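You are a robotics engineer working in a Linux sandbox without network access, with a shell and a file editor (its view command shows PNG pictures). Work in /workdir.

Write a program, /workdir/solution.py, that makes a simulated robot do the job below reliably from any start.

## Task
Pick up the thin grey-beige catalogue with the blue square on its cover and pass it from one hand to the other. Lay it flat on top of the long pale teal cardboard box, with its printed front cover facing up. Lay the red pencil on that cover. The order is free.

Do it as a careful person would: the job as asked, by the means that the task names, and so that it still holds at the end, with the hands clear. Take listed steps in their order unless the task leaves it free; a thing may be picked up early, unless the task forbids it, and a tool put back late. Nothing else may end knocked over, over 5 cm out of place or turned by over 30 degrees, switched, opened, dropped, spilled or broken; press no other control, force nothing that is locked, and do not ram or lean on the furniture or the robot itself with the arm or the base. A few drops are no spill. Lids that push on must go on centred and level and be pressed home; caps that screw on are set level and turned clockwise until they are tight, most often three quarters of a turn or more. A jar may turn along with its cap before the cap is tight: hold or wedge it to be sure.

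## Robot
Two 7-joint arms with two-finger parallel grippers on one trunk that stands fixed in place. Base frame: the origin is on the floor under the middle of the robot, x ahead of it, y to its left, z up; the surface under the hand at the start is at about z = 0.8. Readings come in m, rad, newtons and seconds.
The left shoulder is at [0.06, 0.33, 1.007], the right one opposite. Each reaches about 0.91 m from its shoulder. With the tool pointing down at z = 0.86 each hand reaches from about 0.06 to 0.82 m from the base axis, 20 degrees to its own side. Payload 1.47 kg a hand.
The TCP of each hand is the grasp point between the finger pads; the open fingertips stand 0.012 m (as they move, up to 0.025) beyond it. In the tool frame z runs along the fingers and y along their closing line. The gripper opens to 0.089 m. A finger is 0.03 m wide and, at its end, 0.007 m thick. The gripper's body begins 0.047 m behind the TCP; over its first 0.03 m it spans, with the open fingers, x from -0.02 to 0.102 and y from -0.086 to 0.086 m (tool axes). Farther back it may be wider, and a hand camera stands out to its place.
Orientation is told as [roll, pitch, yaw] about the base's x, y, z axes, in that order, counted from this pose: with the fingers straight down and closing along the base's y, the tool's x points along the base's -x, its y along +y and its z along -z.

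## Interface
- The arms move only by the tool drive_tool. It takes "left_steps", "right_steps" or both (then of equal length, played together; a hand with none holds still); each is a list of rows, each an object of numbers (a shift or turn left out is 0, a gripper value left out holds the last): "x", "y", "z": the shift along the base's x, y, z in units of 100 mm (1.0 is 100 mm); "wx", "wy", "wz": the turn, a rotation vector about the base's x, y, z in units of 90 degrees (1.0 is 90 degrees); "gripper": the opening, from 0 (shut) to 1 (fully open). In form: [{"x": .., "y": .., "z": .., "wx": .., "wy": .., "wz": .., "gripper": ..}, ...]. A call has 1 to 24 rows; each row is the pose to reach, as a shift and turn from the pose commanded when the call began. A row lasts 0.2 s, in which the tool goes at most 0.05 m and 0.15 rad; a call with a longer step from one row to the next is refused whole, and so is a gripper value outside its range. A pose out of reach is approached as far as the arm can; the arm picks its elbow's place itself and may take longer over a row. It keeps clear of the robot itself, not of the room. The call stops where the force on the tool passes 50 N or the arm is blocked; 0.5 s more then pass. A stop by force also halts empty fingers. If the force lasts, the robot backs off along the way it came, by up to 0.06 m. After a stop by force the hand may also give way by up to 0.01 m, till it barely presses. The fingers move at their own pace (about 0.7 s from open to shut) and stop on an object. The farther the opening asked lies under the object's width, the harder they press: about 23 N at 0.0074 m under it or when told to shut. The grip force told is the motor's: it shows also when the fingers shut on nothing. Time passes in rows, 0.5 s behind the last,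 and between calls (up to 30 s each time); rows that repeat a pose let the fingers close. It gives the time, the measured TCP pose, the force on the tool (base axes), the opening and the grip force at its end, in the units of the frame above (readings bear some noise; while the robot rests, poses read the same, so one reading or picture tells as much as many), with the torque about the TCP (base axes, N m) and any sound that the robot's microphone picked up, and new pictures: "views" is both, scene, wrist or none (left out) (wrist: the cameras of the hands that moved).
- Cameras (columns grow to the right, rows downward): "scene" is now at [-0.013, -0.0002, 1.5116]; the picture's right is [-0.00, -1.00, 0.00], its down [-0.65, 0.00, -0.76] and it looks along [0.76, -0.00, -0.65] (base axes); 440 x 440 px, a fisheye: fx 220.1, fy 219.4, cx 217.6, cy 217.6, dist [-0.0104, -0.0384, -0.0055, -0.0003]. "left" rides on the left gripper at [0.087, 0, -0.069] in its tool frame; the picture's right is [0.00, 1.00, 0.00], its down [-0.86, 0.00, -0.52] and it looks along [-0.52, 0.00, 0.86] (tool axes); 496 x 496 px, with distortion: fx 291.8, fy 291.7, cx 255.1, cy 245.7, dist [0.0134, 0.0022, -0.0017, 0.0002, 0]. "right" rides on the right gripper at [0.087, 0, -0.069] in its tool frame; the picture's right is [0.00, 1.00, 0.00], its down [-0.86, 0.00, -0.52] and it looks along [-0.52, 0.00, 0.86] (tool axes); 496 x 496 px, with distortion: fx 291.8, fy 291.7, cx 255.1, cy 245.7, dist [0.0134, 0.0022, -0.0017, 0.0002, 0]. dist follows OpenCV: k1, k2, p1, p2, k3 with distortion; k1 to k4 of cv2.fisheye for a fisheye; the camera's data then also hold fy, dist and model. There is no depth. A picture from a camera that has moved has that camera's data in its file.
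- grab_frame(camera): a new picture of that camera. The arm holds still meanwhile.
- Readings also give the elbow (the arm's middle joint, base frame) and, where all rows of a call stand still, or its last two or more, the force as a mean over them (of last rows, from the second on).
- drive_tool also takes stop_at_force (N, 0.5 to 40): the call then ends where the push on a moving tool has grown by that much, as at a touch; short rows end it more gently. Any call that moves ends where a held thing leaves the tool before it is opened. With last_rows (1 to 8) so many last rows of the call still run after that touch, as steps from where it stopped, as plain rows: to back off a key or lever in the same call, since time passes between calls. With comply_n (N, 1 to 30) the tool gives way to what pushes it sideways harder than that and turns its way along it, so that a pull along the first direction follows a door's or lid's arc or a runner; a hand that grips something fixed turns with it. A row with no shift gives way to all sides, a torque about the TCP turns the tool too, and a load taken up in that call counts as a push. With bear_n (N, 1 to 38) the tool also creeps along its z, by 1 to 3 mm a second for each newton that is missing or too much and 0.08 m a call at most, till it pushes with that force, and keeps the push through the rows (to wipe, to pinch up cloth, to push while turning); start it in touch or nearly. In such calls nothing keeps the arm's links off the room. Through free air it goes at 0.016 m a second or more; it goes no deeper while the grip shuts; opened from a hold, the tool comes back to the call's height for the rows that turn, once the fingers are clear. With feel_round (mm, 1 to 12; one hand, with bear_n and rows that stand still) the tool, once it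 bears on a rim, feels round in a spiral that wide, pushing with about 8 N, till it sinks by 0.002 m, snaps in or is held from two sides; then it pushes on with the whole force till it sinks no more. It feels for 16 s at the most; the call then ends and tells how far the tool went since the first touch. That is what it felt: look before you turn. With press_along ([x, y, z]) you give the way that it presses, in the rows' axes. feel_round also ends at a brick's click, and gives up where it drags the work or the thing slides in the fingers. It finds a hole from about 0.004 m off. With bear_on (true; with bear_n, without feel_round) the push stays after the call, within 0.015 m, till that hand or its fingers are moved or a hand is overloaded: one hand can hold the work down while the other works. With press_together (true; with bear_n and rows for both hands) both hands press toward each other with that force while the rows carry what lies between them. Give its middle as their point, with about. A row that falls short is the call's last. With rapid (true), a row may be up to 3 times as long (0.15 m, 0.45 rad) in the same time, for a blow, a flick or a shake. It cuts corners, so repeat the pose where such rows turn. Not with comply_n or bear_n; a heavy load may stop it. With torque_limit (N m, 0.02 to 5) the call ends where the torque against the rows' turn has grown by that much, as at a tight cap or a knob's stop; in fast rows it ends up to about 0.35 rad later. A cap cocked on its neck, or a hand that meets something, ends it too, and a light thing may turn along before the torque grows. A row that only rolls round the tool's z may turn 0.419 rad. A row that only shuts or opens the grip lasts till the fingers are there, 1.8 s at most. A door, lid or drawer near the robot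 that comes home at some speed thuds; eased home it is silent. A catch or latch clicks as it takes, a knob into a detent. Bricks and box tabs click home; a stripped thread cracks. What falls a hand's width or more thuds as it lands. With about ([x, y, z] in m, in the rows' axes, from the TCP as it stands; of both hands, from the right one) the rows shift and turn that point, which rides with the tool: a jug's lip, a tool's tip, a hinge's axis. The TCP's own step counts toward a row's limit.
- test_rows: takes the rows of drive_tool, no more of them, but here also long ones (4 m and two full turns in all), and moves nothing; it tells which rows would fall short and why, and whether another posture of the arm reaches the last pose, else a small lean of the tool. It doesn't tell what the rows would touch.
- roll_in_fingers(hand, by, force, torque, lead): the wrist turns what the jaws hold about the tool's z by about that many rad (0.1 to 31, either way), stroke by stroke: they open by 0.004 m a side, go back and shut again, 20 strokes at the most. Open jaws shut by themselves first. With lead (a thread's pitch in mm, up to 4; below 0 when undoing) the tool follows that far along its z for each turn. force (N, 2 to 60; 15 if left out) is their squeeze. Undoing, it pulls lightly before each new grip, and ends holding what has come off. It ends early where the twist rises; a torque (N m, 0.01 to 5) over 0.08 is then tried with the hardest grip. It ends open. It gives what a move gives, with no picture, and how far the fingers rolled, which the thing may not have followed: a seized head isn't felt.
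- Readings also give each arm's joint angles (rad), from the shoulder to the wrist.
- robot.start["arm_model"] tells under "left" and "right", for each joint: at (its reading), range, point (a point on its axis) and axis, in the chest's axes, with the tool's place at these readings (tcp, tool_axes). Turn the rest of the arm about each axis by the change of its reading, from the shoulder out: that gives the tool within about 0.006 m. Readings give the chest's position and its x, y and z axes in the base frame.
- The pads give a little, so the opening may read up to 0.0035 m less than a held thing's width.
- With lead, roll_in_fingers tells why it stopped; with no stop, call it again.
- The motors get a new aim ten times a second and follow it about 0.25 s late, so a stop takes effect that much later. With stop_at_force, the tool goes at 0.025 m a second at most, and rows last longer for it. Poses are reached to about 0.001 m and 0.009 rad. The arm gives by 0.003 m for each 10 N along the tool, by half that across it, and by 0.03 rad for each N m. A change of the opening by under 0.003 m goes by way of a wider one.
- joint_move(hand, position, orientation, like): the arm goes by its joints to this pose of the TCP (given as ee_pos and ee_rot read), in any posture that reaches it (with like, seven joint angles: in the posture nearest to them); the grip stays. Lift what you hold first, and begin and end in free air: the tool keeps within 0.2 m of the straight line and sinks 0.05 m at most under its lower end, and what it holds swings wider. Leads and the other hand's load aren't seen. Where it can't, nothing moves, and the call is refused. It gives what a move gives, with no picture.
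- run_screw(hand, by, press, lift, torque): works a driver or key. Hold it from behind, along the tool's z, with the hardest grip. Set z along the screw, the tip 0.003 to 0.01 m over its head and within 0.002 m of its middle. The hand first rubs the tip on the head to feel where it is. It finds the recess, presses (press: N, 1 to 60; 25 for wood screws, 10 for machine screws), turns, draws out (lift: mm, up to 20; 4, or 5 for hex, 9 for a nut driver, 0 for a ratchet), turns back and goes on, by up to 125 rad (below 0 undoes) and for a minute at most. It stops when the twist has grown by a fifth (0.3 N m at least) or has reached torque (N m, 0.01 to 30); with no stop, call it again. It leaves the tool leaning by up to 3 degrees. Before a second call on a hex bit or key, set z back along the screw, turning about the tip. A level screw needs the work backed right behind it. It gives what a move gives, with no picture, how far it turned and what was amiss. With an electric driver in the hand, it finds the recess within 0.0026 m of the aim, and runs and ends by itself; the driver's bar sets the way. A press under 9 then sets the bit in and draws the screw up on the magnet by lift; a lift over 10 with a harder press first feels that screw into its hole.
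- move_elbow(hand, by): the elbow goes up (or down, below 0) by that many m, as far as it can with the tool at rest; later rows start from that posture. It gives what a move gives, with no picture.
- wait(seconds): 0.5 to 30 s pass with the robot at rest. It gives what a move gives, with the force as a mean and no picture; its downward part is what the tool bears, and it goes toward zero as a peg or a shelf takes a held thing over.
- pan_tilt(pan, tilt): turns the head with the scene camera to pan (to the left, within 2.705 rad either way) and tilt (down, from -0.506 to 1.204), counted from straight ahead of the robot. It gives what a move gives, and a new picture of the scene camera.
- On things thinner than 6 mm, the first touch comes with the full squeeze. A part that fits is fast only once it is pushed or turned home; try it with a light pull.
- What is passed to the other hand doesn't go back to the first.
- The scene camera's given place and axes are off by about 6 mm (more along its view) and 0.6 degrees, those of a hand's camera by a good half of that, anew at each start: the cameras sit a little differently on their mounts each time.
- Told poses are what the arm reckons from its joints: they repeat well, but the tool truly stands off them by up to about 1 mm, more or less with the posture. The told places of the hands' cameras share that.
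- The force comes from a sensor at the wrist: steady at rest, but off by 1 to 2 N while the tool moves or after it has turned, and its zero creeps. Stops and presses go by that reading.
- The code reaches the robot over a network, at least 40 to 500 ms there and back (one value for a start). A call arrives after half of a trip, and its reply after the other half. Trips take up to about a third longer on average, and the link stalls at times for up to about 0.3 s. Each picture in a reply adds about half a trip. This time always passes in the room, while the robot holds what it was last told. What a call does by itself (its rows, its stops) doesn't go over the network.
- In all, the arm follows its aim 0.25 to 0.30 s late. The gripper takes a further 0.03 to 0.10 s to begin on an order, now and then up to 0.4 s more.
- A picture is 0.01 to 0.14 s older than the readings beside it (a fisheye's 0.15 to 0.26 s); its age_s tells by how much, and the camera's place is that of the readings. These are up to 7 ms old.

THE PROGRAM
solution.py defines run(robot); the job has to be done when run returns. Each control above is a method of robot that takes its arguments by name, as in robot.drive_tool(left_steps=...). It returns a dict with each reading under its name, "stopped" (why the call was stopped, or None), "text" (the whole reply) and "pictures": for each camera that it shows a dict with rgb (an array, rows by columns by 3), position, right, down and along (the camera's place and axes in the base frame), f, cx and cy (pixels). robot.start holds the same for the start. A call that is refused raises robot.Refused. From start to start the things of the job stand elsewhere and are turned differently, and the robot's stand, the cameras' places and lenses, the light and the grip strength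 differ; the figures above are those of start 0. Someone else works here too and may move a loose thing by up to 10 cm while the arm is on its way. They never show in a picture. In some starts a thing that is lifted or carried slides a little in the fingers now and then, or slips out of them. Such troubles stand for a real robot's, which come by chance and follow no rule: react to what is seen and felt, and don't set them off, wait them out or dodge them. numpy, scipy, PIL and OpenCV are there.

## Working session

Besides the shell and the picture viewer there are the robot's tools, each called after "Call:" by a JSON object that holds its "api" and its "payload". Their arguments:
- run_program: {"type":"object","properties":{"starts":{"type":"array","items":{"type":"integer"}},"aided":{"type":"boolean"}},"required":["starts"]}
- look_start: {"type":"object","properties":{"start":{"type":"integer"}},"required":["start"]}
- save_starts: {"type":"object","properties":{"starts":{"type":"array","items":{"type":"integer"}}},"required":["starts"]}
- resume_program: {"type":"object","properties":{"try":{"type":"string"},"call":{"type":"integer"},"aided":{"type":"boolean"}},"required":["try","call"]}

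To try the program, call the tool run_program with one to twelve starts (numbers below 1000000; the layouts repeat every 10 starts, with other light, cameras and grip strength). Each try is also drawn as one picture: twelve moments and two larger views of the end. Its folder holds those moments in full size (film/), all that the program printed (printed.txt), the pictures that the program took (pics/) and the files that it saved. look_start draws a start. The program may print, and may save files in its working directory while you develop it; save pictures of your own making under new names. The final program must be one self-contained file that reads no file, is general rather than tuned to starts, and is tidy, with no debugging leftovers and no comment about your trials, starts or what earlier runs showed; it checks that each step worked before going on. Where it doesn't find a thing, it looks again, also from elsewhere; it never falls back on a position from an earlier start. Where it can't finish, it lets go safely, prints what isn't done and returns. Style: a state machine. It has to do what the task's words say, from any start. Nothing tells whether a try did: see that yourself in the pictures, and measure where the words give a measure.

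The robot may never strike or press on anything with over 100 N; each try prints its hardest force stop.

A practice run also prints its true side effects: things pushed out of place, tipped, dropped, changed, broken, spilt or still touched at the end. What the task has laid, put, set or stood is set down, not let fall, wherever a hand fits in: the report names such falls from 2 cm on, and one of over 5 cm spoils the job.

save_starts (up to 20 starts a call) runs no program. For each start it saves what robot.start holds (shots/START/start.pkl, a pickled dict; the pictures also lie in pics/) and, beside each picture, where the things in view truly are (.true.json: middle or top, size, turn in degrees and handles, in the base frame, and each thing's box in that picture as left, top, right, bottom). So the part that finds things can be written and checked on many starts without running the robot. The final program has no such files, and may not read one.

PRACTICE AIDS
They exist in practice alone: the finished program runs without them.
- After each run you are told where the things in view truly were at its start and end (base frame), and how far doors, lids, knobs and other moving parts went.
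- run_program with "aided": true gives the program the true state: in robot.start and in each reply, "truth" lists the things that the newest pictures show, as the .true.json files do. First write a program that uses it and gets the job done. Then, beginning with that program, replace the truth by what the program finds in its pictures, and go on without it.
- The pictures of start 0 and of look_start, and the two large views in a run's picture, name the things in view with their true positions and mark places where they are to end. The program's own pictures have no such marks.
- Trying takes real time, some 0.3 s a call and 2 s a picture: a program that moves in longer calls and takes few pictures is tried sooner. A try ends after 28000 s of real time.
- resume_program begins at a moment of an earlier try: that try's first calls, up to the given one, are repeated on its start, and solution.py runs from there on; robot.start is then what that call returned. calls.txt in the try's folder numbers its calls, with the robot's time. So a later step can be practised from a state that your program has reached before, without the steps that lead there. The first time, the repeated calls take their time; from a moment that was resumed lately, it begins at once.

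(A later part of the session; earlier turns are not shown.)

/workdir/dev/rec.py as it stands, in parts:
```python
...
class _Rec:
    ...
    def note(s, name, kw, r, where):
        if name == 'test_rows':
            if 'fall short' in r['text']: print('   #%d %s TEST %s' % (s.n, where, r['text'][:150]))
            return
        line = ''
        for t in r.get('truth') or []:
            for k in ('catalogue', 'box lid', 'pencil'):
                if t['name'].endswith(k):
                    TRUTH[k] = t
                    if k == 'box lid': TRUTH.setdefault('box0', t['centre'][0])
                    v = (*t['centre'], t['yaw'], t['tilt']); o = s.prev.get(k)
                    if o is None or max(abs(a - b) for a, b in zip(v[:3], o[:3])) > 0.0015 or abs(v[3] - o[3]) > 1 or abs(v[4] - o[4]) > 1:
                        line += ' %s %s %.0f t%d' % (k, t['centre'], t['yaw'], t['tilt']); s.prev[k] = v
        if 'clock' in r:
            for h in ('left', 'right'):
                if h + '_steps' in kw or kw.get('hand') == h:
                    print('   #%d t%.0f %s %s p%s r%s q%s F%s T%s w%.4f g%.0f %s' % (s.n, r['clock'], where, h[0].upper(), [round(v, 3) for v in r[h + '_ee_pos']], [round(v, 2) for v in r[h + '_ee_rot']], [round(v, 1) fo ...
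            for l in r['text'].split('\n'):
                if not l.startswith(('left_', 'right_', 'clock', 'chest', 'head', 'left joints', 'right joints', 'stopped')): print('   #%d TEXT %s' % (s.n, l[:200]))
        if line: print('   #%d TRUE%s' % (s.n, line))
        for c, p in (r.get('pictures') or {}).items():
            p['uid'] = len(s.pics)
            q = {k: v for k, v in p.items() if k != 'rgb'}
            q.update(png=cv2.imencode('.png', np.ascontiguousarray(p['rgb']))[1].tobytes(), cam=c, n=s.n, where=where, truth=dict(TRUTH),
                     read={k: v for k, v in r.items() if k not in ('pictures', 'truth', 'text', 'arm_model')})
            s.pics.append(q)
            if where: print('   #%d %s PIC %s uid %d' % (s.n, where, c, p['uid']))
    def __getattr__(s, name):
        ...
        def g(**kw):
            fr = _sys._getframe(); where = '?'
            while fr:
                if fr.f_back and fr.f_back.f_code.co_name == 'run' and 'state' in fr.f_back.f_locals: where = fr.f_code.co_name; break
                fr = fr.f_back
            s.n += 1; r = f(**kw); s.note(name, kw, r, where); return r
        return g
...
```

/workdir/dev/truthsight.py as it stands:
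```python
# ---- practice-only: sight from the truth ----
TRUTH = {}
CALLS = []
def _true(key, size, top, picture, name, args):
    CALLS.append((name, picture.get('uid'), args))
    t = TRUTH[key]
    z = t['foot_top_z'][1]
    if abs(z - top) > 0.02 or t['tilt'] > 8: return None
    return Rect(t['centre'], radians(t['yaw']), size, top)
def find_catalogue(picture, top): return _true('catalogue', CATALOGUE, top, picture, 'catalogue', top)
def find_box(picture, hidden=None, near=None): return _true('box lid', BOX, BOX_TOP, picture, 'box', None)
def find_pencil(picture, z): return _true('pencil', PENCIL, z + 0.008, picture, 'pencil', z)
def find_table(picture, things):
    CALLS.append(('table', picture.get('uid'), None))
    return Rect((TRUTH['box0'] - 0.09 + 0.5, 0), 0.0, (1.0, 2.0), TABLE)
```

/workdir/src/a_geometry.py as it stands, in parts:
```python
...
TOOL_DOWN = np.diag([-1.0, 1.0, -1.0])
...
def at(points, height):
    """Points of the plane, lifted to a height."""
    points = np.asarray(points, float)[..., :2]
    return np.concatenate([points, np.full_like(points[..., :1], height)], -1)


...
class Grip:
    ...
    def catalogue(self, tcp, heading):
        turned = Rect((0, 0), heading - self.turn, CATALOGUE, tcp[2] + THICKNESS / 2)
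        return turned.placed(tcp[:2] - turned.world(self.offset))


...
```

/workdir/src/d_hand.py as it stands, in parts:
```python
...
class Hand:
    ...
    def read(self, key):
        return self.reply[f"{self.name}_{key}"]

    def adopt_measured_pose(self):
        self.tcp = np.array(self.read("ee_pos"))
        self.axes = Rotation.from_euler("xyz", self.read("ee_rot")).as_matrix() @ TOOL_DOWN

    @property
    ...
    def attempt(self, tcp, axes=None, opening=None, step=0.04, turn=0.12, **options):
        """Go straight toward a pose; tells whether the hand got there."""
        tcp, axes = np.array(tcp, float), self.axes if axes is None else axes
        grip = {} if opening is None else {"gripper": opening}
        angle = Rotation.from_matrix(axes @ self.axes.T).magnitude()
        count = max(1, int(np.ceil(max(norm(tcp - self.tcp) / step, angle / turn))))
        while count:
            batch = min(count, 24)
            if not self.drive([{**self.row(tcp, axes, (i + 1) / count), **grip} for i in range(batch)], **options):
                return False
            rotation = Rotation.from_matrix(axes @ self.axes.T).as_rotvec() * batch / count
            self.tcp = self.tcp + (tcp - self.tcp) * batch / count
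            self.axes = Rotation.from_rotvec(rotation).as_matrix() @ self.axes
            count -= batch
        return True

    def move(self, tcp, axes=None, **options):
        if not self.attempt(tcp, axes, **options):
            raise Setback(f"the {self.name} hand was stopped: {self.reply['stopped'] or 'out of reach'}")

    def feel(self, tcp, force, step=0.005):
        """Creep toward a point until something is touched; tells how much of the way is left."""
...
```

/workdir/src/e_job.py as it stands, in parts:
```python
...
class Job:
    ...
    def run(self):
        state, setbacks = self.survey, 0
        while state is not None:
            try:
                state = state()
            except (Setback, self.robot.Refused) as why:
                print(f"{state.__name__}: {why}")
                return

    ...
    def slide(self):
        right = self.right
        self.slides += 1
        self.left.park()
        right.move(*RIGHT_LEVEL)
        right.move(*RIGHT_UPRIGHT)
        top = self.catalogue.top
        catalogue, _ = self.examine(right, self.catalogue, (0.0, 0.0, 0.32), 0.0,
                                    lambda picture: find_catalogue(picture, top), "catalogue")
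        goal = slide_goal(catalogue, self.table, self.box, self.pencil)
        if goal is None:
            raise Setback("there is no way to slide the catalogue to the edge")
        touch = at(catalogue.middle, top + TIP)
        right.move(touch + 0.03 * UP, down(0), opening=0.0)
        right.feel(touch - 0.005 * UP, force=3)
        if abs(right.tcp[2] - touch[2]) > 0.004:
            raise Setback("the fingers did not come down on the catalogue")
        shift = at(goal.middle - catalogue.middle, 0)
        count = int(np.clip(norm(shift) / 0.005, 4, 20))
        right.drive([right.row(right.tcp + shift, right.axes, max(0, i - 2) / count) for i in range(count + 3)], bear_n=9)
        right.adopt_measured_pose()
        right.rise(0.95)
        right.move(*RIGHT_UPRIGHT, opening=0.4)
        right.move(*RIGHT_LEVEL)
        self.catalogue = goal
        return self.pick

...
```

```bash
cd /workdir; du -sh runs/015*; wc -l runs/015*/log.txt; sed -n 1,75p runs/015_start11/log.txt | cut -c1-200
```

```text
551M	runs/015_start11
19M	runs/015_start13
582M	runs/015_start2
  11697 runs/015_start11/log.txt
    101 runs/015_start13/log.txt
  34063 runs/015_start2/log.txt
  45861 total
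   #0 TRUE catalogue [0.346, -0.175, 0.805] 86 t0 box lid [0.37, 0.17, 0.834] -90 t0 pencil [0.465, -0.448, 0.804] -92 t0
   #1 t1 survey R p[0.33, -0.419, 1.08] r[0.0, -0.01, 0.0] q[-1.1, -0.8, 0.5, 2.3, 0.4, 1.6, 2.4] F[0.1, 0.2, 0.0] T[-0.03, 0.01, -0.01] w0.0888 g0 
   #2 t8 survey R p[0.33, -0.42, 1.08] r[0.0, 0.0, 0.0] q[0.9, -1.0, -0.7, 2.2, -0.6, 1.8, -2.7] F[-0.1, -0.4, 0.6] T[0.04, 0.0, 0.0] w0.0888 g0 
   #3 t11 survey L p[0.379, 0.421, 1.1] r[-0.01, 0.0, 1.05] q[0.0, -0.5, -0.2, 2.1, -0.1, 1.5, -2.3] F[-0.3, 0.3, 0.3] T[-0.1, -0.06, 0.03] w0.0888 g0 
   #4 t12 survey L p[0.38, 0.42, 1.1] r[-0.0, 0.0, 1.05] q[0.6, -0.6, -0.6, 2.1, -0.3, 1.6, -2.0] F[-0.2, 0.3, -0.2] T[-0.11, -0.05, 0.02] w0.0888 g0 
   #5 survey PIC scene uid 3
   #6 t16 survey L p[0.427, 0.17, 1.107] r[0.0, 0.37, -0.0] q[1.0, 0.1, -0.7, 1.5, 0.1, 1.9, -2.8] F[0.3, 0.0, -0.2] T[0.01, 0.06, 0.01] w0.0888 g0 
   #7 survey PIC left uid 4
   #8 t19 survey L p[0.379, 0.419, 1.1] r[0.0, 0.0, 1.04] q[0.6, -0.6, -0.6, 2.1, -0.3, 1.6, -2.0] F[-0.2, 0.0, -0.2] T[-0.06, -0.05, 0.02] w0.0888 g0 
   #9 locate PIC scene uid 5
   #10 locate PIC scene uid 6
   #11 t23 locate R p[0.4, -0.15, 1.05] r[-0.0, -0.0, 0.0] q[1.3, -0.4, -0.7, 2.1, -0.3, 1.4, -2.4] F[0.4, -0.1, 0.5] T[0.01, 0.04, 0.01] w0.0888 g0 
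   #12 t28 locate R p[0.199, -0.1, 0.95] r[-1.57, 0.0, 1.66] q[1.6, -0.2, 0.5, 2.9, -1.1, 1.7, -2.0] F[1.7, -2.5, 2.1] T[-0.03, 0.36, 0.32] w0.0356 g0 
   #13 t31 pick L p[0.395, -0.098, 1.063] r[-0.32, 0.3, -0.17] q[1.1, 0.3, -0.4, 1.5, 0.5, 1.5, -2.7] F[0.3, -0.1, 0.2] T[0.0, 0.02, -0.01] w0.0888 g0 
   #14 pick PIC left uid 7
   #15 t34 slide L p[0.38, 0.42, 1.1] r[0.0, 0.0, 1.05] q[0.6, -0.6, -0.6, 2.1, -0.3, 1.6, -2.0] F[0.1, 0.1, 0.0] T[-0.07, -0.03, 0.03] w0.0888 g0 
   #16 t35 slide R p[0.2, -0.1, 0.95] r[-1.57, 0.0, 1.67] q[1.6, -0.2, 0.5, 2.9, -1.1, 1.7, -2.0] F[1.9, -2.0, 1.9] T[-0.03, 0.35, 0.25] w0.0356 g0 
   #17 t39 slide R p[0.4, -0.15, 1.05] r[0.0, -0.0, -0.01] q[1.3, -0.4, -0.7, 2.1, -0.3, 1.4, -2.4] F[0.1, -0.1, 0.3] T[0.01, 0.02, 0.02] w0.0356 g0 
   #18 t41 slide R p[0.402, -0.176, 1.035] r[0.0, 0.36, -0.0] q[1.3, -0.1, -0.9, 1.9, 0.1, 1.7, -2.7] F[-0.1, 0.9, -0.5] T[-0.12, 0.01, 0.07] w0.0888 g0 
   #19 slide PIC right uid 8
   #20 t44 slide R p[0.346, -0.175, 0.866] r[-0.01, -0.0, -0.0] q[1.2, -0.4, -0.7, 2.7, -0.4, 0.8, -2.3] F[0.1, 0.5, 0.0] T[-0.05, -0.03, 0.0] w0.0000 g23 
   #21 t46 slide R p[0.345, -0.175, 0.835] r[-0.0, -0.0, -0.0] q[1.2, -0.3, -0.8, 2.7, -0.4, 0.7, -2.4] F[-0.2, -0.5, 0.8] T[0.0, -0.01, 0.02] w0.0000 g23 STOP in row 8 (right hand): the force on the 
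   #22 t48 slide R p[0.324, -0.178, 0.835] r[0.01, -0.01, -0.0] q[1.2, -0.4, -0.7, 2.8, -0.4, 0.7, -2.3] F[5.1, 1.0, 8.0] T[-0.01, 0.04, 0.0] w0.0000 g22 
   #22 TRUE catalogue [0.331, -0.178, 0.805] 83 t0
   #23 t49 slide R p[0.319, -0.181, 0.945] r[0.0, -0.01, -0.0] q[1.1, -0.7, -0.5, 2.6, -0.4, 1.2, -2.3] F[0.3, 0.0, 0.3] T[-0.01, 0.04, 0.0] w0.0000 g23 
   #24 t51 slide R p[0.395, -0.152, 1.046] r[-0.01, 0.01, 0.0] q[1.2, -0.4, -0.6, 2.1, -0.2, 1.4, -2.4] F[0.2, 0.2, -0.3] T[-0.06, 0.02, 0.01] w0.0360 g0 
   #25 t55 slide R p[0.195, -0.102, 0.946] r[-1.57, 0.0, 1.65] q[1.6, -0.2, 0.6, 2.9, -1.1, 1.7, -2.0] F[1.8, -2.1, 1.4] T[-0.02, 0.26, 0.27] w0.0360 g0 
   #26 t58 pick L p[0.377, -0.11, 1.06] r[-0.3, 0.33, -0.16] q[1.1, 0.3, -0.5, 1.5, 0.6, 1.6, -2.6] F[0.2, 0.2, 0.4] T[-0.01, 0.0, 0.01] w0.0888 g0 
   #27 pick PIC left uid 9
   #28 pick TEST right hand would fall short: row 2, 3 (row 2: the arm would meet the robot's body; short by 0.006 m and 0.0 rad; another posture of the arm reaches th
   #29 pick TEST right hand would fall short: row 2, 3 (row 2: the arm would meet the robot's body; short by 0.006 m and 0.0 rad; another posture of the arm reaches th
   #30 t62 slide L p[0.379, 0.42, 1.1] r[-0.0, -0.0, 1.05] q[0.6, -0.7, -0.6, 2.1, -0.4, 1.6, -2.0] F[-0.3, 0.2, 0.0] T[-0.09, -0.06, 0.02] w0.0888 g0 
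   #31 t63 slide R p[0.196, -0.102, 0.946] r[-1.58, 0.0, 1.66] q[1.6, -0.2, 0.6, 2.9, -1.1, 1.7, -1.9] F[1.6, -2.3, 1.2] T[-0.03, 0.23, 0.29] w0.0360 g0 
   #32 t67 slide R p[0.396, -0.152, 1.046] r[-0.01, 0.01, 0.01] q[1.2, -0.4, -0.6, 2.1, -0.2, 1.4, -2.4] F[0.3, 0.2, -0.2] T[-0.04, 0.03, 0.0] w0.0360 g0 
   #33 t69 slide R p[0.384, -0.18, 1.031] r[-0.0, 0.37, 0.01] q[1.2, -0.2, -0.8, 2.0, 0.0, 1.6, -2.7] F[0.2, 0.3, -1.0] T[-0.05, 0.07, 0.03] w0.0888 g0 
   #34 slide PIC right uid 10
   #35 t71 slide R p[0.327, -0.18, 0.862] r[-0.01, 0.01, 0.01] q[1.1, -0.5, -0.6, 2.7, -0.4, 0.8, -2.4] F[-0.3, 0.1, -0.7] T[-0.01, -0.05, 0.01] w0.0000 g23 
   #36 t73 slide R p[0.327, -0.179, 0.835] r[-0.01, 0.01, 0.01] q[1.1, -0.4, -0.7, 2.8, -0.4, 0.7, -2.4] F[0.4, 0.0, 0.0] T[0.01, 0.05, 0.0] w0.0000 g23 STOP in row 8 (right hand): the force on the to
   #37 t75 slide R p[0.319, -0.181, 0.835] r[-0.0, -0.0, 0.0] q[1.1, -0.4, -0.6, 2.8, -0.4, 0.7, -2.3] F[3.8, -0.7, 8.7] T[0.02, 0.02, -0.01] w0.0000 g22 
   #37 TRUE catalogue [0.326, -0.179, 0.805] 82 t0
   #38 t77 slide R p[0.315, -0.182, 0.945] r[-0.01, 0.01, 0.0] q[1.1, -0.7, -0.5, 2.6, -0.3, 1.2, -2.3] F[0.1, -0.1, -0.1] T[0.01, 0.03, 0.0] w0.0000 g22 
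   #39 t78 slide R p[0.396, -0.15, 1.045] r[-0.01, 0.01, 0.01] q[1.2, -0.4, -0.6, 2.1, -0.2, 1.4, -2.5] F[0.0, -0.1, -0.2] T[0.0, -0.02, 0.0] w0.0360 g0 
   #40 t82 slide R p[0.196, -0.101, 0.945] r[-1.58, -0.0, 1.65] q[1.5, -0.2, 0.6, 2.9, -1.1, 1.7, -1.9] F[1.9, -2.0, 1.3] T[-0.03, 0.25, 0.27] w0.0360 g0 
   #41 t86 pick L p[0.376, -0.11, 1.06] r[-0.3, 0.33, -0.16] q[1.2, 0.3, -0.5, 1.5, 0.6, 1.6, -2.6] F[-0.1, 0.0, 0.0] T[-0.02, -0.02, 0.02] w0.0888 g0 
   #42 pick PIC left uid 11
   #43 pick TEST right hand would fall short: row 2, 3 (row 2: the arm would meet the robot's body; short by 0.006 m and 0.0 rad; another posture of the arm reaches th
   #44 pick TEST right hand would fall short: row 2, 3 (row 2: the arm would meet the robot's body; short by 0.006 m and 0.0 rad; another posture of the arm reaches th
   #45 pick TEST right hand would fall short: row 2, 3 (row 2: the arm would meet the robot's body; short by 0.006 m and 0.0 rad; another posture of the arm reaches th
   #46 pick TEST right hand would fall short: row 2, 3 (row 2: the arm would meet the robot's body; short by 0.006 m and 0.0 rad; another posture of the arm reaches th
   #47 pick TEST right hand would fall short: row 2, 3 (row 2: the arm would meet the robot's body; short by 0.006 m and 0.0 rad; another posture of the arm reaches th
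   #48 pick TEST right hand would fall short: row 2, 3 (row 2: the arm would meet the robot's body; short by 0.006 m and 0.0 rad; another posture of the arm reaches th
   #49 pick TEST right hand would fall short: row 2, 3 (row 2: the arm would meet the robot's body; short by 0.006 m and 0.0 rad; another posture of the arm reaches th
   #50 pick TEST right hand would fall short: row 2, 3 (row 2: the arm would meet the robot's body; short by 0.006 m and 0.0 rad; another posture of the arm reaches th
   #51 pick TEST right hand would fall short: row 2, 3 (row 2: the arm would meet the robot's body; short by 0.006 m and 0.0 rad; another posture of the arm reaches th
   #52 pick TEST right hand would fall short: row 2, 3 (row 2: the arm would meet the robot's body; short by 0.006 m and 0.0 rad; another posture of the arm reaches th
   #53 pick TEST right hand would fall short: row 2, 3 (row 2: the arm would meet the robot's body; short by 0.006 m and 0.0 rad; another posture of the arm reaches th
   #54 pick TEST right hand would fall short: row 2, 3 (row 2: the arm would meet the robot's body; short by 0.006 m and 0.0 rad; another posture of the arm reaches th
   #55 pick TEST right hand would fall short: row 2, 3 (row 2: the arm would meet the robot's body; short by 0.006 m and 0.0 rad; another posture of the arm reaches th
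   #56 pick TEST right hand would fall short: row 2, 3 (row 2: the arm would meet the robot's body; short by 0.006 m and 0.0 rad; another posture of the arm reaches th
   #57 pick TEST right hand would fall short: row 2, 3 (row 2: the arm would meet the robot's body; short by 0.006 m and 0.0 rad; another posture of the arm reaches th
   #58 pick TEST right hand would fall short: row 2, 3 (row 2: the arm would meet the robot's body; short by 0.006 m and 0.0 rad; another posture of the arm reaches th
   #59 t91 slide L p[0.379, 0.42, 1.1] r[-0.0, -0.0, 1.05] q[0.6, -0.7, -0.6, 2.1, -0.4, 1.6, -2.0] F[-0.2, -0.4, 0.3] T[-0.01, -0.06, 0.02] w0.0888 g0 
   #60 t92 slide R p[0.196, -0.101, 0.945] r[-1.58, 0.0, 1.65] q[1.5, -0.2, 0.6, 2.9, -1.1, 1.7, -1.9] F[1.5, -2.2, 1.2] T[-0.03, 0.25, 0.27] w0.0360 g0 
   #61 t96 slide R p[0.396, -0.151, 1.045] r[-0.0, 0.01, -0.0] q[1.1, -0.4, -0.6, 2.1, -0.2, 1.4, -2.5] F[0.0, 0.2, -0.3] T[-0.05, 0.01, 0.02] w0.0360 g0 
   #62 t97 slide R p[0.379, -0.18, 1.031] r[-0.01, 0.37, 0.0] q[1.2, -0.2, -0.7, 2.0, 0.0, 1.6, -2.7] F[0.3, 0.5, -1.0] T[-0.08, 0.1, 0.05] w0.0888 g0 
   #63 slide PIC right uid 12
   #64 t100 slide R p[0.322, -0.18, 0.86] r[-0.01, 0.01, -0.0] q[1.1, -0.5, -0.6, 2.8, -0.3, 0.8, -2.4] F[0.1, 0.1, -0.1] T[-0.04, 0.02, 0.0] w0.0000 g23 
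   #65 t102 slide R p[0.322, -0.18, 0.835] r[-0.01, 0.01, -0.0] q[1.1, -0.4, -0.6, 2.8, -0.3, 0.7, -2.4] F[0.3, -0.3, 0.3] T[0.06, 0.03, -0.01] w0.0000 g22 STOP in row 8 (right hand): the force on the
   #66 t104 slide R p[0.32, -0.18, 0.835] r[-0.0, -0.0, -0.0] q[1.1, -0.4, -0.6, 2.8, -0.3, 0.7, -2.4] F[4.3, 0.4, 7.8] T[0.09, 0.0, -0.01] w0.0000 g22 
   #67 t105 slide R p[0.316, -0.182, 0.945] r[-0.01, 0.01, -0.0] q[1.0, -0.7, -0.4, 2.6, -0.3, 1.1, -2.3] F[0.2, 0.1, 0.5] T[-0.01, 0.01, 0.0] w0.0000 g23 
   #68 t106 slide R p[0.396, -0.151, 1.045] r[-0.01, 0.01, 0.0] q[1.1, -0.4, -0.5, 2.1, -0.2, 1.4, -2.5] F[-0.1, -0.4, 0.0] T[0.07, -0.04, 0.0] w0.0360 g0 
   #69 t111 slide R p[0.196, -0.101, 0.945] r[-1.57, 0.0, 1.64] q[1.4, -0.2, 0.7, 2.9, -1.1, 1.6, -2.0] F[1.3, -2.4, 1.6] T[-0.03, 0.28, 0.29] w0.0360 g0 
   #70 t114 pick L p[0.376, -0.11, 1.06] r[-0.3, 0.33, -0.16] q[1.2, 0.3, -0.5, 1.5, 0.6, 1.6, -2.6] F[0.0, -0.2, 0.4] T[0.03, -0.02, 0.0] w0.0888 g0 
   #71 pick PIC left uid 13
   #72 pick TEST right hand would fall short: row 2, 3 (row 2: the arm would meet the robot's body; short by 0.006 m and 0.0 rad; another posture of the arm reaches th
```

```bash
cd /workdir; sed -n 14,101p runs/015_start13/log.txt | cut -c1-190 | grep -v PIC | sed 's/ T\[[^]]*\]//'; echo; tail -62 runs/015_start11/log.txt | grep -v 'PIC' | cut -c1-190 | sed 's/ T\[[^]]*\]//; s/ q\[[^]]*\]//' | head -44;  rm -rf runs/015_start2/pics runs/015_start11/pics runs/015_start11/recs.pkl
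```

```text
   #13 t38 pick L p[0.376, -0.04, 1.06] r[-0.3, 0.33, -0.16] q[1.1, 0.1, -0.5, 1.7, 0.5, 1.5, -2.7] F[-0.3, 0.3, 0.5] w0.0889 g0 
   #16 t41 pick R p[0.135, -0.099, 0.899] r[-1.5, 0.0, 1.57] q[1.7, 0.2, 0.6, 2.7, -0.9, 1.8, -1.8] F[1.6, 2.3, 2.2] w0.0353 g0 
   #17 t43 pick R p[0.136, -0.099, 0.849] r[-1.51, -0.0, 1.57] q[2.7, 0.4, -0.5, 2.7, -0.8, 1.5, -1.8] F[1.5, 2.3, 2.3] w0.0353 g0 
   #18 t46 pick R p[0.136, -0.099, 0.809] r[-1.5, -0.0, 1.57] q[2.8, 0.6, -0.6, 2.6, -0.7, 1.3, -1.8] F[0.3, 0.1, 0.0] w0.0353 g0 
   #20 t49 pick R p[0.196, -0.1, 0.809] r[-1.5, -0.0, 1.57] q[2.7, 0.6, -0.6, 2.7, -1.0, 1.2, -1.7] F[-0.2, 0.0, -0.1] w0.0353 g0 
   #22 t51 pick R p[0.196, -0.1, 0.809] r[-1.52, 0.01, 1.57] q[2.7, 0.6, -0.6, 2.7, -1.0, 1.2, -1.7] F[0.0, 0.2, 0.5] w0.0119 g28 
   #22 TRUE catalogue [0.319, -0.109, 0.807] -35 t1
   #23 t52 pick R p[0.196, -0.1, 0.809] r[-1.52, 0.01, 1.57] q[2.7, 0.6, -0.6, 2.7, -1.0, 1.2, -1.7] F[0.0, 0.1, 0.7] w0.0119 g28 
   #24 t56 pick L p[0.381, 0.419, 1.1] r[-0.0, -0.0, 1.04] q[0.6, -0.6, -0.6, 2.1, -0.3, 1.6, -2.0] F[0.5, 0.1, 0.1] w0.0889 g0 
   #25 t58 pick R p[0.195, -0.099, 0.849] r[-1.55, -0.0, 1.57] q[2.7, 0.4, -0.6, 2.7, -1.0, 1.4, -1.7] F[-0.1, 0.0, -3.3] w0.0109 g28 
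   #25 TRUE catalogue [0.319, -0.108, 0.846] -35 t1
   #26 t60 carry R p[0.196, -0.1, 0.955] r[-1.56, 0.0, 1.57] q[2.6, -0.1, -0.6, 2.8, -1.1, 1.8, -1.9] F[-0.1, -0.1, -3.6] w0.0109 g28 
   #26 TRUE catalogue [0.32, -0.109, 0.952] -35 t1
   #28 t64 carry R p[0.23, 0.085, 0.954] r[-1.57, 0.01, 2.4] q[2.3, -0.3, -0.9, 2.9, -2.5, 1.3, -2.0] F[0.0, -0.7, -2.2] w0.0109 g28 
   #28 TRUE catalogue [0.321, 0.171, 0.953] 13 t1
   #29 t66 carry R p[0.23, 0.085, 0.954] r[-1.57, 0.0, 2.4] q[2.3, -0.3, -0.9, 2.9, -2.5, 1.3, -2.0] F[-0.2, -0.6, -2.3] w0.0109 g28 
   #30 t69 hand_over L p[0.377, 0.197, 1.166] r[-0.14, 0.36, -0.07] q[1.1, -0.2, -0.7, 1.6, 0.1, 2.0, -2.8] F[-0.2, -0.2, 0.4] w0.0889 g0 
   #33 t75 hand_over L p[0.38, 0.419, 1.1] r[-0.0, 0.0, 1.04] q[0.6, -0.6, -0.6, 2.1, -0.3, 1.6, -2.0] F[0.0, 0.0, 0.0] w0.0889 g0 
   #35 t80 hand_over L p[0.487, 0.242, 1.004] r[1.57, 0.0, 2.32] q[0.2, 1.0, -0.7, 1.2, 1.2, 2.7, -1.1] F[-0.9, -0.3, 0.7] w0.0889 g0 
   #36 t81 hand_over L p[0.472, 0.229, 0.954] r[1.57, -0.0, 2.32] q[0.3, 1.0, -0.7, 1.3, 1.1, 2.6, -1.2] F[-1.3, -0.3, 0.4] w0.0486 g0 
   #39 t86 hand_over L p[0.428, 0.188, 0.953] r[1.57, -0.0, 2.32] q[0.5, 0.9, -0.8, 1.6, 1.1, 2.5, -1.3] F[0.2, 0.0, -0.2] w0.0486 g0 
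   #40 t88 hand_over L p[0.428, 0.189, 0.953] r[1.57, -0.0, 2.32] q[0.5, 0.9, -0.8, 1.6, 1.1, 2.5, -1.3] F[0.3, 0.0, 0.0] w0.0109 g28 
   #41 t89 hand_over L p[0.428, 0.189, 0.953] r[1.57, -0.0, 2.32] q[0.5, 0.9, -0.8, 1.6, 1.1, 2.5, -1.3] F[0.6, 0.1, -0.2] w0.0109 g28 
   #42 t90 hand_over R p[0.23, 0.085, 0.955] r[-1.57, 0.0, 2.4] q[2.3, -0.3, -0.9, 2.9, -2.5, 1.3, -2.0] F[-0.4, -0.8, 1.0] w0.0448 g0 
   #42 TRUE catalogue [0.322, 0.171, 0.951] 14 t1
   #43 t92 hand_over R p[0.19, 0.039, 0.955] r[-1.57, 0.0, 2.4] q[2.3, -0.5, -0.7, 3.1, -2.4, 1.5, -2.1] F[-0.2, -0.9, 0.8] w0.0448 g0 
   #44 t94 hand_over R p[0.189, 0.04, 1.05] r[-1.57, 0.0, 2.4] q[2.2, -0.9, -0.6, 3.0, -2.3, 1.3, -2.6] F[-0.3, -0.7, 0.9] w0.0448 g0 
   #45 t96 hand_over R p[0.2, -0.1, 1.05] r[-1.57, 0.0, 1.66] q[2.4, -0.6, -0.2, 2.9, -1.3, 2.0, -2.3] F[0.0, 0.1, 0.3] w0.0448 g0 
   #46 t100 hand_over R p[0.4, -0.151, 1.05] r[0.0, 0.0, -0.0] q[2.0, -1.0, -1.0, 2.1, -0.8, 1.7, -1.9] F[-2.0, -2.6, -2.0] w0.0448 g0 
   #47 t103 hand_over R p[0.33, -0.421, 1.08] r[0.0, 0.0, 0.0] q[1.5, -1.4, -0.7, 2.2, -0.8, 2.2, -2.3] F[-1.7, -2.2, -2.2] w0.0889 g0 
   #48 t105 hand_over R p[0.33, -0.42, 1.08] r[0.0, 0.0, 0.0] q[0.9, -1.0, -0.7, 2.2, -0.6, 1.8, -2.7] F[-2.0, -2.1, -1.9] w0.0889 g0 
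   #49 t110 lay L p[0.327, 0.335, 0.953] r[1.56, 0.01, -2.62] q[0.7, 0.4, -1.8, 2.8, 1.2, 2.1, -1.3] F[0.4, 0.4, 0.0] w0.0112 g28 
   #49 TRUE catalogue [0.32, 0.228, 0.951] 90 t1
   #50 t111 lay L p[0.327, 0.335, 0.899] r[1.56, 0.01, -2.62] q[0.3, 0.5, -1.2, 2.7, 1.2, 2.0, -1.5] F[0.1, 0.1, -0.3] w0.0112 g28 
   #50 TRUE catalogue [0.32, 0.228, 0.896] 91 t1
   #51 t116 lay R p[0.31, 0.135, 1.15] r[0.21, -0.15, 0.85] q[1.6, 0.1, -0.6, 1.5, 0.2, 1.4, -3.1] F[-0.6, -1.6, -0.9] w0.0889 g0 
   #53 t118 lay L p[0.329, 0.336, 0.898] r[1.56, 0.01, -2.64] q[0.2, 0.5, -1.2, 2.7, 1.2, 2.1, -1.5] F[0.1, 0.1, -0.5] w0.0112 g28 
   #54 t119 lay L p[0.329, 0.336, 0.884] r[1.56, 0.01, -2.63] q[0.2, 0.5, -1.1, 2.7, 1.2, 2.1, -1.6] F[0.7, 0.6, -0.1] w0.0112 g28 
   #54 TRUE catalogue [0.321, 0.228, 0.882] 90 t1
   #55 t122 lay L p[0.329, 0.335, 0.868] r[1.58, -0.0, -2.64] q[0.1, 0.6, -1.0, 2.7, 1.3, 2.1, -1.6] F[-0.6, -0.3, 1.2] w0.0109 g27 STOP in row 11 (left hand): the force 
   #55 TRUE catalogue [0.321, 0.228, 0.868] 90 t0
   #57 t124 lay L p[0.329, 0.336, 0.867] r[1.57, -0.0, -2.64] q[0.1, 0.6, -1.0, 2.7, 1.3, 2.1, -1.6] F[-0.6, -0.3, 0.0] w0.0203 g0 
   #58 t126 lay L p[0.3, 0.388, 0.867] r[1.57, -0.0, -2.63] q[-0.1, 0.7, -1.0, 2.5, 1.1, 2.2, -1.7] F[0.0, 0.2, 0.1] w0.0203 g0 
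   #59 t131 lay R p[0.33, -0.419, 1.079] r[0.0, 0.0, 0.0] q[0.9, -1.0, -0.7, 2.2, -0.6, 1.8, -2.7] F[-2.0, -2.5, -2.2] w0.0889 g0 
   #60 t133 lay L p[0.3, 0.388, 0.967] r[1.57, -0.0, -2.64] q[0.4, 0.4, -1.6, 2.6, 1.0, 2.2, -1.4] F[-0.3, -0.1, -0.3] w0.0203 g0 
   #61 t138 lay L p[0.38, 0.42, 1.099] r[-0.01, 0.0, 1.05] q[1.7, 0.8, -2.4, 2.1, 0.5, 1.7, -2.9] F[0.2, -0.1, -0.2] w0.0886 g0 
   #62 t143 lay L p[0.38, 0.42, 1.101] r[0.0, 0.01, 1.04] q[0.6, -0.6, -0.6, 2.1, -0.3, 1.6, -2.0] F[0.6, -0.5, 0.0] w0.0886 g0 
   #63 t146 centre L p[0.377, 0.169, 1.107] r[0.0, 0.36, 0.0] q[1.0, -0.2, -0.6, 1.8, 0.1, 1.8, -2.7] F[0.5, -0.3, 0.1] w0.0886 g0 
   #65 t148 centre L p[0.321, 0.369, 0.959] r[-0.01, -0.01, 0.0] q[0.7, -1.0, -0.7, 2.7, -0.5, 1.4, -2.8] F[0.5, -0.2, -0.3] w0.0000 g21 
   #66 t150 centre L p[0.321, 0.37, 0.91] r[-0.01, -0.0, 0.0] q[0.7, -0.9, -0.7, 2.8, -0.6, 1.2, -2.8] F[0.6, 0.0, 0.2] w0.0000 g21 
   #67 t152 centre L p[0.322, 0.37, 0.89] r[-0.01, -0.01, 0.0] q[0.6, -0.9, -0.8, 2.8, -0.6, 1.1, -2.8] F[0.1, -0.2, 0.3] w0.0000 g21 
   #68 t155 centre L p[0.322, 0.297, 0.89] r[-0.01, -0.01, 0.0] q[0.8, -0.8, -0.7, 2.8, -0.5, 1.1, -2.6] F[0.4, 2.6, 2.4] w0.0000 g21 
   #68 TRUE catalogue [0.322, 0.17, 0.868] 90 t0
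   #69 t156 centre L p[0.321, 0.307, 0.89] r[-0.01, -0.01, 0.0] q[0.8, -0.8, -0.7, 2.8, -0.5, 1.1, -2.6] F[-0.2, 0.3, -0.1] w0.0000 g21 
   #70 t158 centre L p[0.321, 0.307, 1.0] r[-0.01, -0.01, 0.0] q[0.8, -0.9, -0.5, 2.6, -0.4, 1.4, -2.6] F[0.3, 0.2, -0.5] w0.0000 g20 
   #71 t160 centre L p[0.378, 0.17, 1.107] r[0.0, 0.36, 0.01] q[1.1, -0.2, -0.6, 1.8, 0.1, 1.8, -2.7] F[-0.2, 0.5, 0.1] w0.0889 g0 
   #73 t163 centre L p[0.381, 0.42, 1.099] r[-0.0, -0.0, 1.05] q[0.6, -0.6, -0.6, 2.1, -0.4, 1.6, -2.0] F[0.3, -0.3, -0.7] w0.0889 g0 
   #75 t167 pick_pencil R p[0.421, -0.441, 0.999] r[-0.0, 0.26, -0.0] q[1.3, -0.7, -1.2, 2.0, -0.6, 1.7, -2.9] F[-1.7, -1.7, -2.2] w0.0889 g0 
   #77 t169 pick_pencil R p[0.385, -0.44, 0.905] r[0.0, -0.01, 0.49] q[1.2, -1.3, -1.2, 2.5, -1.1, 1.6, -3.1] F[-0.9, -1.7, -1.4] w0.0395 g0 
   #79 t171 pick_pencil R p[0.385, -0.44, 0.856] r[0.0, -0.0, 0.49] q[1.2, -1.3, -1.3, 2.5, -1.2, 1.5, -3.0] F[-1.0, -1.6, -1.5] w0.0395 g0 
   #79 TRUE pencil [0.398, -0.403, 0.804] 29 t1
   #80 t173 pick_pencil R p[0.385, -0.44, 0.826] r[0.0, -0.0, 0.49] q[1.2, -1.4, -1.4, 2.6, -1.3, 1.5, -3.0] F[-0.1, -0.3, 0.0] w0.0395 g0 
   #80 TRUE pencil [0.403, -0.385, 0.804] 30 t18
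   #82 t175 pick_pencil R p[0.385, -0.44, 0.826] r[0.0, -0.0, 0.49] q[1.2, -1.4, -1.4, 2.6, -1.3, 1.5, -3.0] F[0.0, -0.1, 0.0] w0.0000 g23 
   #83 t176 pick_pencil R p[0.385, -0.44, 0.826] r[0.0, -0.0, 0.49] q[1.2, -1.4, -1.4, 2.6, -1.3, 1.5, -3.0] F[0.0, -0.1, 0.1] w0.0000 g23 
   #84 t178 pick_pencil R p[0.385, -0.44, 0.826] r[0.0, -0.0, 0.49] q[1.2, -1.4, -1.4, 2.6, -1.3, 1.5, -3.0] F[0.1, 0.0, -0.1] w0.0399 g0 
   #85 t181 pick_pencil R p[0.385, -0.441, 1.0] r[0.0, -0.0, 0.49] q[1.3, -1.3, -0.9, 2.3, -0.9, 1.8, -3.1] F[-0.1, -0.1, -0.2] w0.0399 g0 
   #86 t182 pick_pencil R p[0.33, -0.42, 1.079] r[-0.0, -0.0, -0.0] q[1.1, -1.2, -0.7, 2.2, -0.7, 1.9, -2.6] F[-1.0, -0.6, -0.7] w0.0886 g0 
pick_pencil: the pencil is not to be seen

   #11587 t12283 lay L p[0.364, 0.335, 0.955] r[1.6, 0.05, 3.14] F[-0.2, 0.0, -3.5] w0.0108 g28 
   #11587 TRUE catalogue [0.367, 0.225, 0.958] 90 t3
   #11588 t12284 lay L p[0.364, 0.334, 0.901] r[1.6, 0.05, 3.14] F[-0.2, 0.0, -2.9] w0.0108 g29 
   #11588 TRUE catalogue [0.368, 0.224, 0.903] 90 t3
   #11589 t12289 lay R p[0.346, 0.119, 1.151] r[0.19, -0.18, 0.84] F[-1.6, 1.9, 1.0] w0.0888 g0 
   #11591 t12290 lay L p[0.367, 0.334, 0.9] r[1.6, 0.05, 3.14] F[0.1, 0.0, -3.0] w0.0108 g28 
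   #11591 TRUE catalogue [0.37, 0.224, 0.903] 90 t3
   #11592 t12291 lay L p[0.367, 0.334, 0.885] r[1.6, 0.05, 3.14] F[-0.3, -0.3, -2.9] w0.0108 g28 
   #11592 TRUE catalogue [0.37, 0.224, 0.887] 90 t3
   #11593 t12294 lay L p[0.367, 0.334, 0.871] r[1.6, 0.05, 3.14] F[0.5, 0.3, -2.6] w0.0112 g28 STOP in row 10 (left hand): the fo
   #11593 TRUE catalogue [0.37, 0.224, 0.873] 90 t3
   #11595 t12295 lay L p[0.367, 0.334, 0.871] r[1.6, 0.05, 3.14] F[0.0, 0.2, -0.3] w0.0208 g0 
   #11595 TRUE catalogue [0.37, 0.223, 0.868] 90 t0
   #11596 t12296 lay L p[0.366, 0.394, 0.87] r[1.6, 0.05, 3.14] F[0.5, 0.4, 0.1] w0.0208 g0 
   #11597 t12300 lay R p[0.327, -0.422, 1.076] r[-0.0, 0.01, -0.0] F[-1.5, 2.6, -0.1] w0.0888 g0 
   #11598 t12301 lay L p[0.367, 0.393, 0.969] r[1.6, 0.05, 3.14] F[-0.2, 0.4, -0.2] w0.0208 g0 
   #11599 t12306 lay L p[0.38, 0.42, 1.101] r[0.0, 0.01, 1.05] F[-0.1, -0.3, 0.1] w0.0884 g0 
   #11600 t12308 centre L p[0.427, 0.171, 1.107] r[0.01, 0.37, 0.0] F[0.6, 0.2, -0.3] w0.0884 g0 
   #11602 t12311 centre L p[0.37, 0.365, 0.96] r[0.0, 0.0, -0.0] F[0.4, 0.1, 0.0] w0.0000 g21 
   #11603 t12312 centre L p[0.369, 0.365, 0.91] r[0.0, 0.0, -0.0] F[0.1, 0.1, -0.1] w0.0000 g21 
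   #11604 t12314 centre L p[0.37, 0.366, 0.891] r[0.0, 0.0, -0.0] F[0.1, 0.1, 0.0] w0.0000 g21 
   #11605 t12317 centre L p[0.37, 0.298, 0.891] r[0.0, 0.0, -0.0] F[-0.3, 2.1, 2.6] w0.0000 g20 
   #11605 TRUE catalogue [0.371, 0.171, 0.868] 90 t0
   #11606 t12318 centre L p[0.37, 0.307, 0.89] r[0.0, 0.0, -0.0] F[-0.5, -0.1, -0.1] w0.0000 g20 
   #11607 t12319 centre L p[0.369, 0.307, 1.0] r[0.0, -0.0, -0.0] F[-0.1, 0.0, 0.1] w0.0000 g21 
   #11608 t12321 centre L p[0.426, 0.171, 1.107] r[0.0, 0.37, -0.0] F[-0.2, 0.0, -0.1] w0.0888 g0 
   #11610 t12324 centre L p[0.38, 0.422, 1.099] r[0.0, 0.01, 1.05] F[-0.3, 0.2, 0.1] w0.0888 g0 
   #11612 t12327 pick_pencil R p[0.5, -0.449, 0.996] r[-0.01, 0.27, 0.0] F[-1.5, 2.7, -0.5] w0.0888 g0 
   #11614 t12331 pick_pencil R p[0.462, -0.449, 0.902] r[-0.01, 0.01, -1.61] F[-2.0, 2.4, -0.5] w0.0396 g0 
   #11616 t12333 pick_pencil R p[0.463, -0.45, 0.853] r[-0.01, 0.01, -1.61] F[-2.1, 2.2, -0.5] w0.0396 g0 
   #11617 t12335 pick_pencil R p[0.463, -0.45, 0.825] r[-0.01, 0.01, -1.61] F[-0.4, -0.3, 0.9] w0.0396 g0 STOP in row 7 (right ha
   #11619 t12336 pick_pencil R p[0.462, -0.45, 0.825] r[-0.01, 0.01, -1.61] F[0.0, -0.1, 2.2] w0.0076 g28 
   #11619 TRUE pencil [0.462, -0.448, 0.804] -92 t0
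   #11620 t12337 pick_pencil R p[0.462, -0.45, 0.825] r[-0.01, 0.01, -1.61] F[0.0, -0.1, 2.4] w0.0076 g28 
   #11621 t12339 lay_pencil R p[0.462, -0.45, 0.939] r[-0.01, 0.01, -1.61] F[-0.2, 0.1, -0.1] w0.0076 g28 
   #11621 TRUE pencil [0.462, -0.447, 0.918] -92 t0
   #11623 t12344 lay_pencil R p[0.37, 0.171, 0.939] r[0.0, 0.0, -1.57] F[0.4, 0.2, 0.1] w0.0076 g28 
   #11623 TRUE pencil [0.371, 0.173, 0.917] -90 t1
   #11625 t12345 lay_pencil R p[0.37, 0.171, 0.939] r[0.0, 0.0, -1.57] F[0.2, -0.2, 0.3] w0.0076 g28 
   #11626 t12346 lay_pencil R p[0.37, 0.171, 0.911] r[0.0, 0.0, -1.57] F[-0.1, -0.2, 0.1] w0.0076 g28 
   #11626 TRUE pencil [0.37, 0.174, 0.89] -90 t2
   #11627 t12349 lay_pencil R p[0.37, 0.172, 0.899] r[0.0, 0.01, -1.57] F[0.0, 0.5, 0.4] w0.0072 g28 STOP in row 9 (right hand): th
   #11627 TRUE pencil [0.37, 0.174, 0.878] -90 t3
   #11628 t12350 lay_pencil R p[0.37, 0.172, 0.899] r[0.0, 0.0, -1.57] F[0.3, 0.4, -0.2] w0.0272 g0 
```

```bash
cd /workdir; python - <<'EOF'
import re
p='src/d_hand.py'; s=open(p).read()
s=s.replace('''    def adopt_measured_pose(self):
        self.tcp = np.array(self.read("ee_pos"))
        self.axes = Rotation.from_euler("xyz", self.read("ee_rot")).as_matrix() @ TOOL_DOWN
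''','''    def measured_pose(self):
        return np.array(self.read("ee_pos")), Rotation.from_euler("xyz", self.read("ee_rot")).as_matrix() @ TOOL_DOWN

    def adopt_measured_pose(self):
        self.tcp, self.axes = self.measured_pose()
''')
s=s.replace('''            count -= batch
        return True
''','''            count -= batch
        tcp, axes = self.measured_pose()
        if norm(tcp - self.tcp) > 0.002:
            self.tcp = tcp
        if Rotation.from_matrix(axes @ self.axes.T).magnitude() > 0.022:
            self.axes = axes
        return True
''')
open(p,'w').write(s)
p='src/e_job.py'; s=open(p).read()
s=s.replace('''        while state is not None:
            try:''','''        for _ in range(25):
            if state is None:
                return
            try:''')
s=s.replace('''        shift = at(goal.middle - catalogue.middle, 0)
''','''        shift = at(goal.middle - catalogue.middle, 0)
        shift *= 1 + 0.007 / max(norm(shift), 0.007)
''')
open(p,'w').write(s)
p='dev/truthsight.py'; s=open(p).read()
s=s.replace("or t['tilt'] > 8:","or (t['tilt'] > 8 and key != 'pencil'):")
open(p,'w').write(s)
p='dev/rec.py'; s=open(p).read()
s=s.replace("            s.n += 1; r = f(**kw)","            if s.n > 420: raise SystemExit('CALL CAP')\n            s.n += 1; r = f(**kw)")
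s=s.replace("""        if line: print('   #%d TRUE""","""        for h in ('left', 'right'):
            if h + '_elbow' in r and r[h + '_elbow'][2] < 1.0: print('   #%d LOW ELBOW' % s.n, h, r[h + '_elbow'])
        if line: print('   #%d TRUE""")
open(p,'w').write(s)
EOF
cat src/a_geometry.py dev/truthsight.py src/c_plan.py src/d_hand.py src/e_job.py dev/rec.py > solution.py; python -c "import solution"; grep -n "CALL CAP" solution.py
```

```text
702:            if s.n > 420: raise SystemExit('CALL CAP')
```

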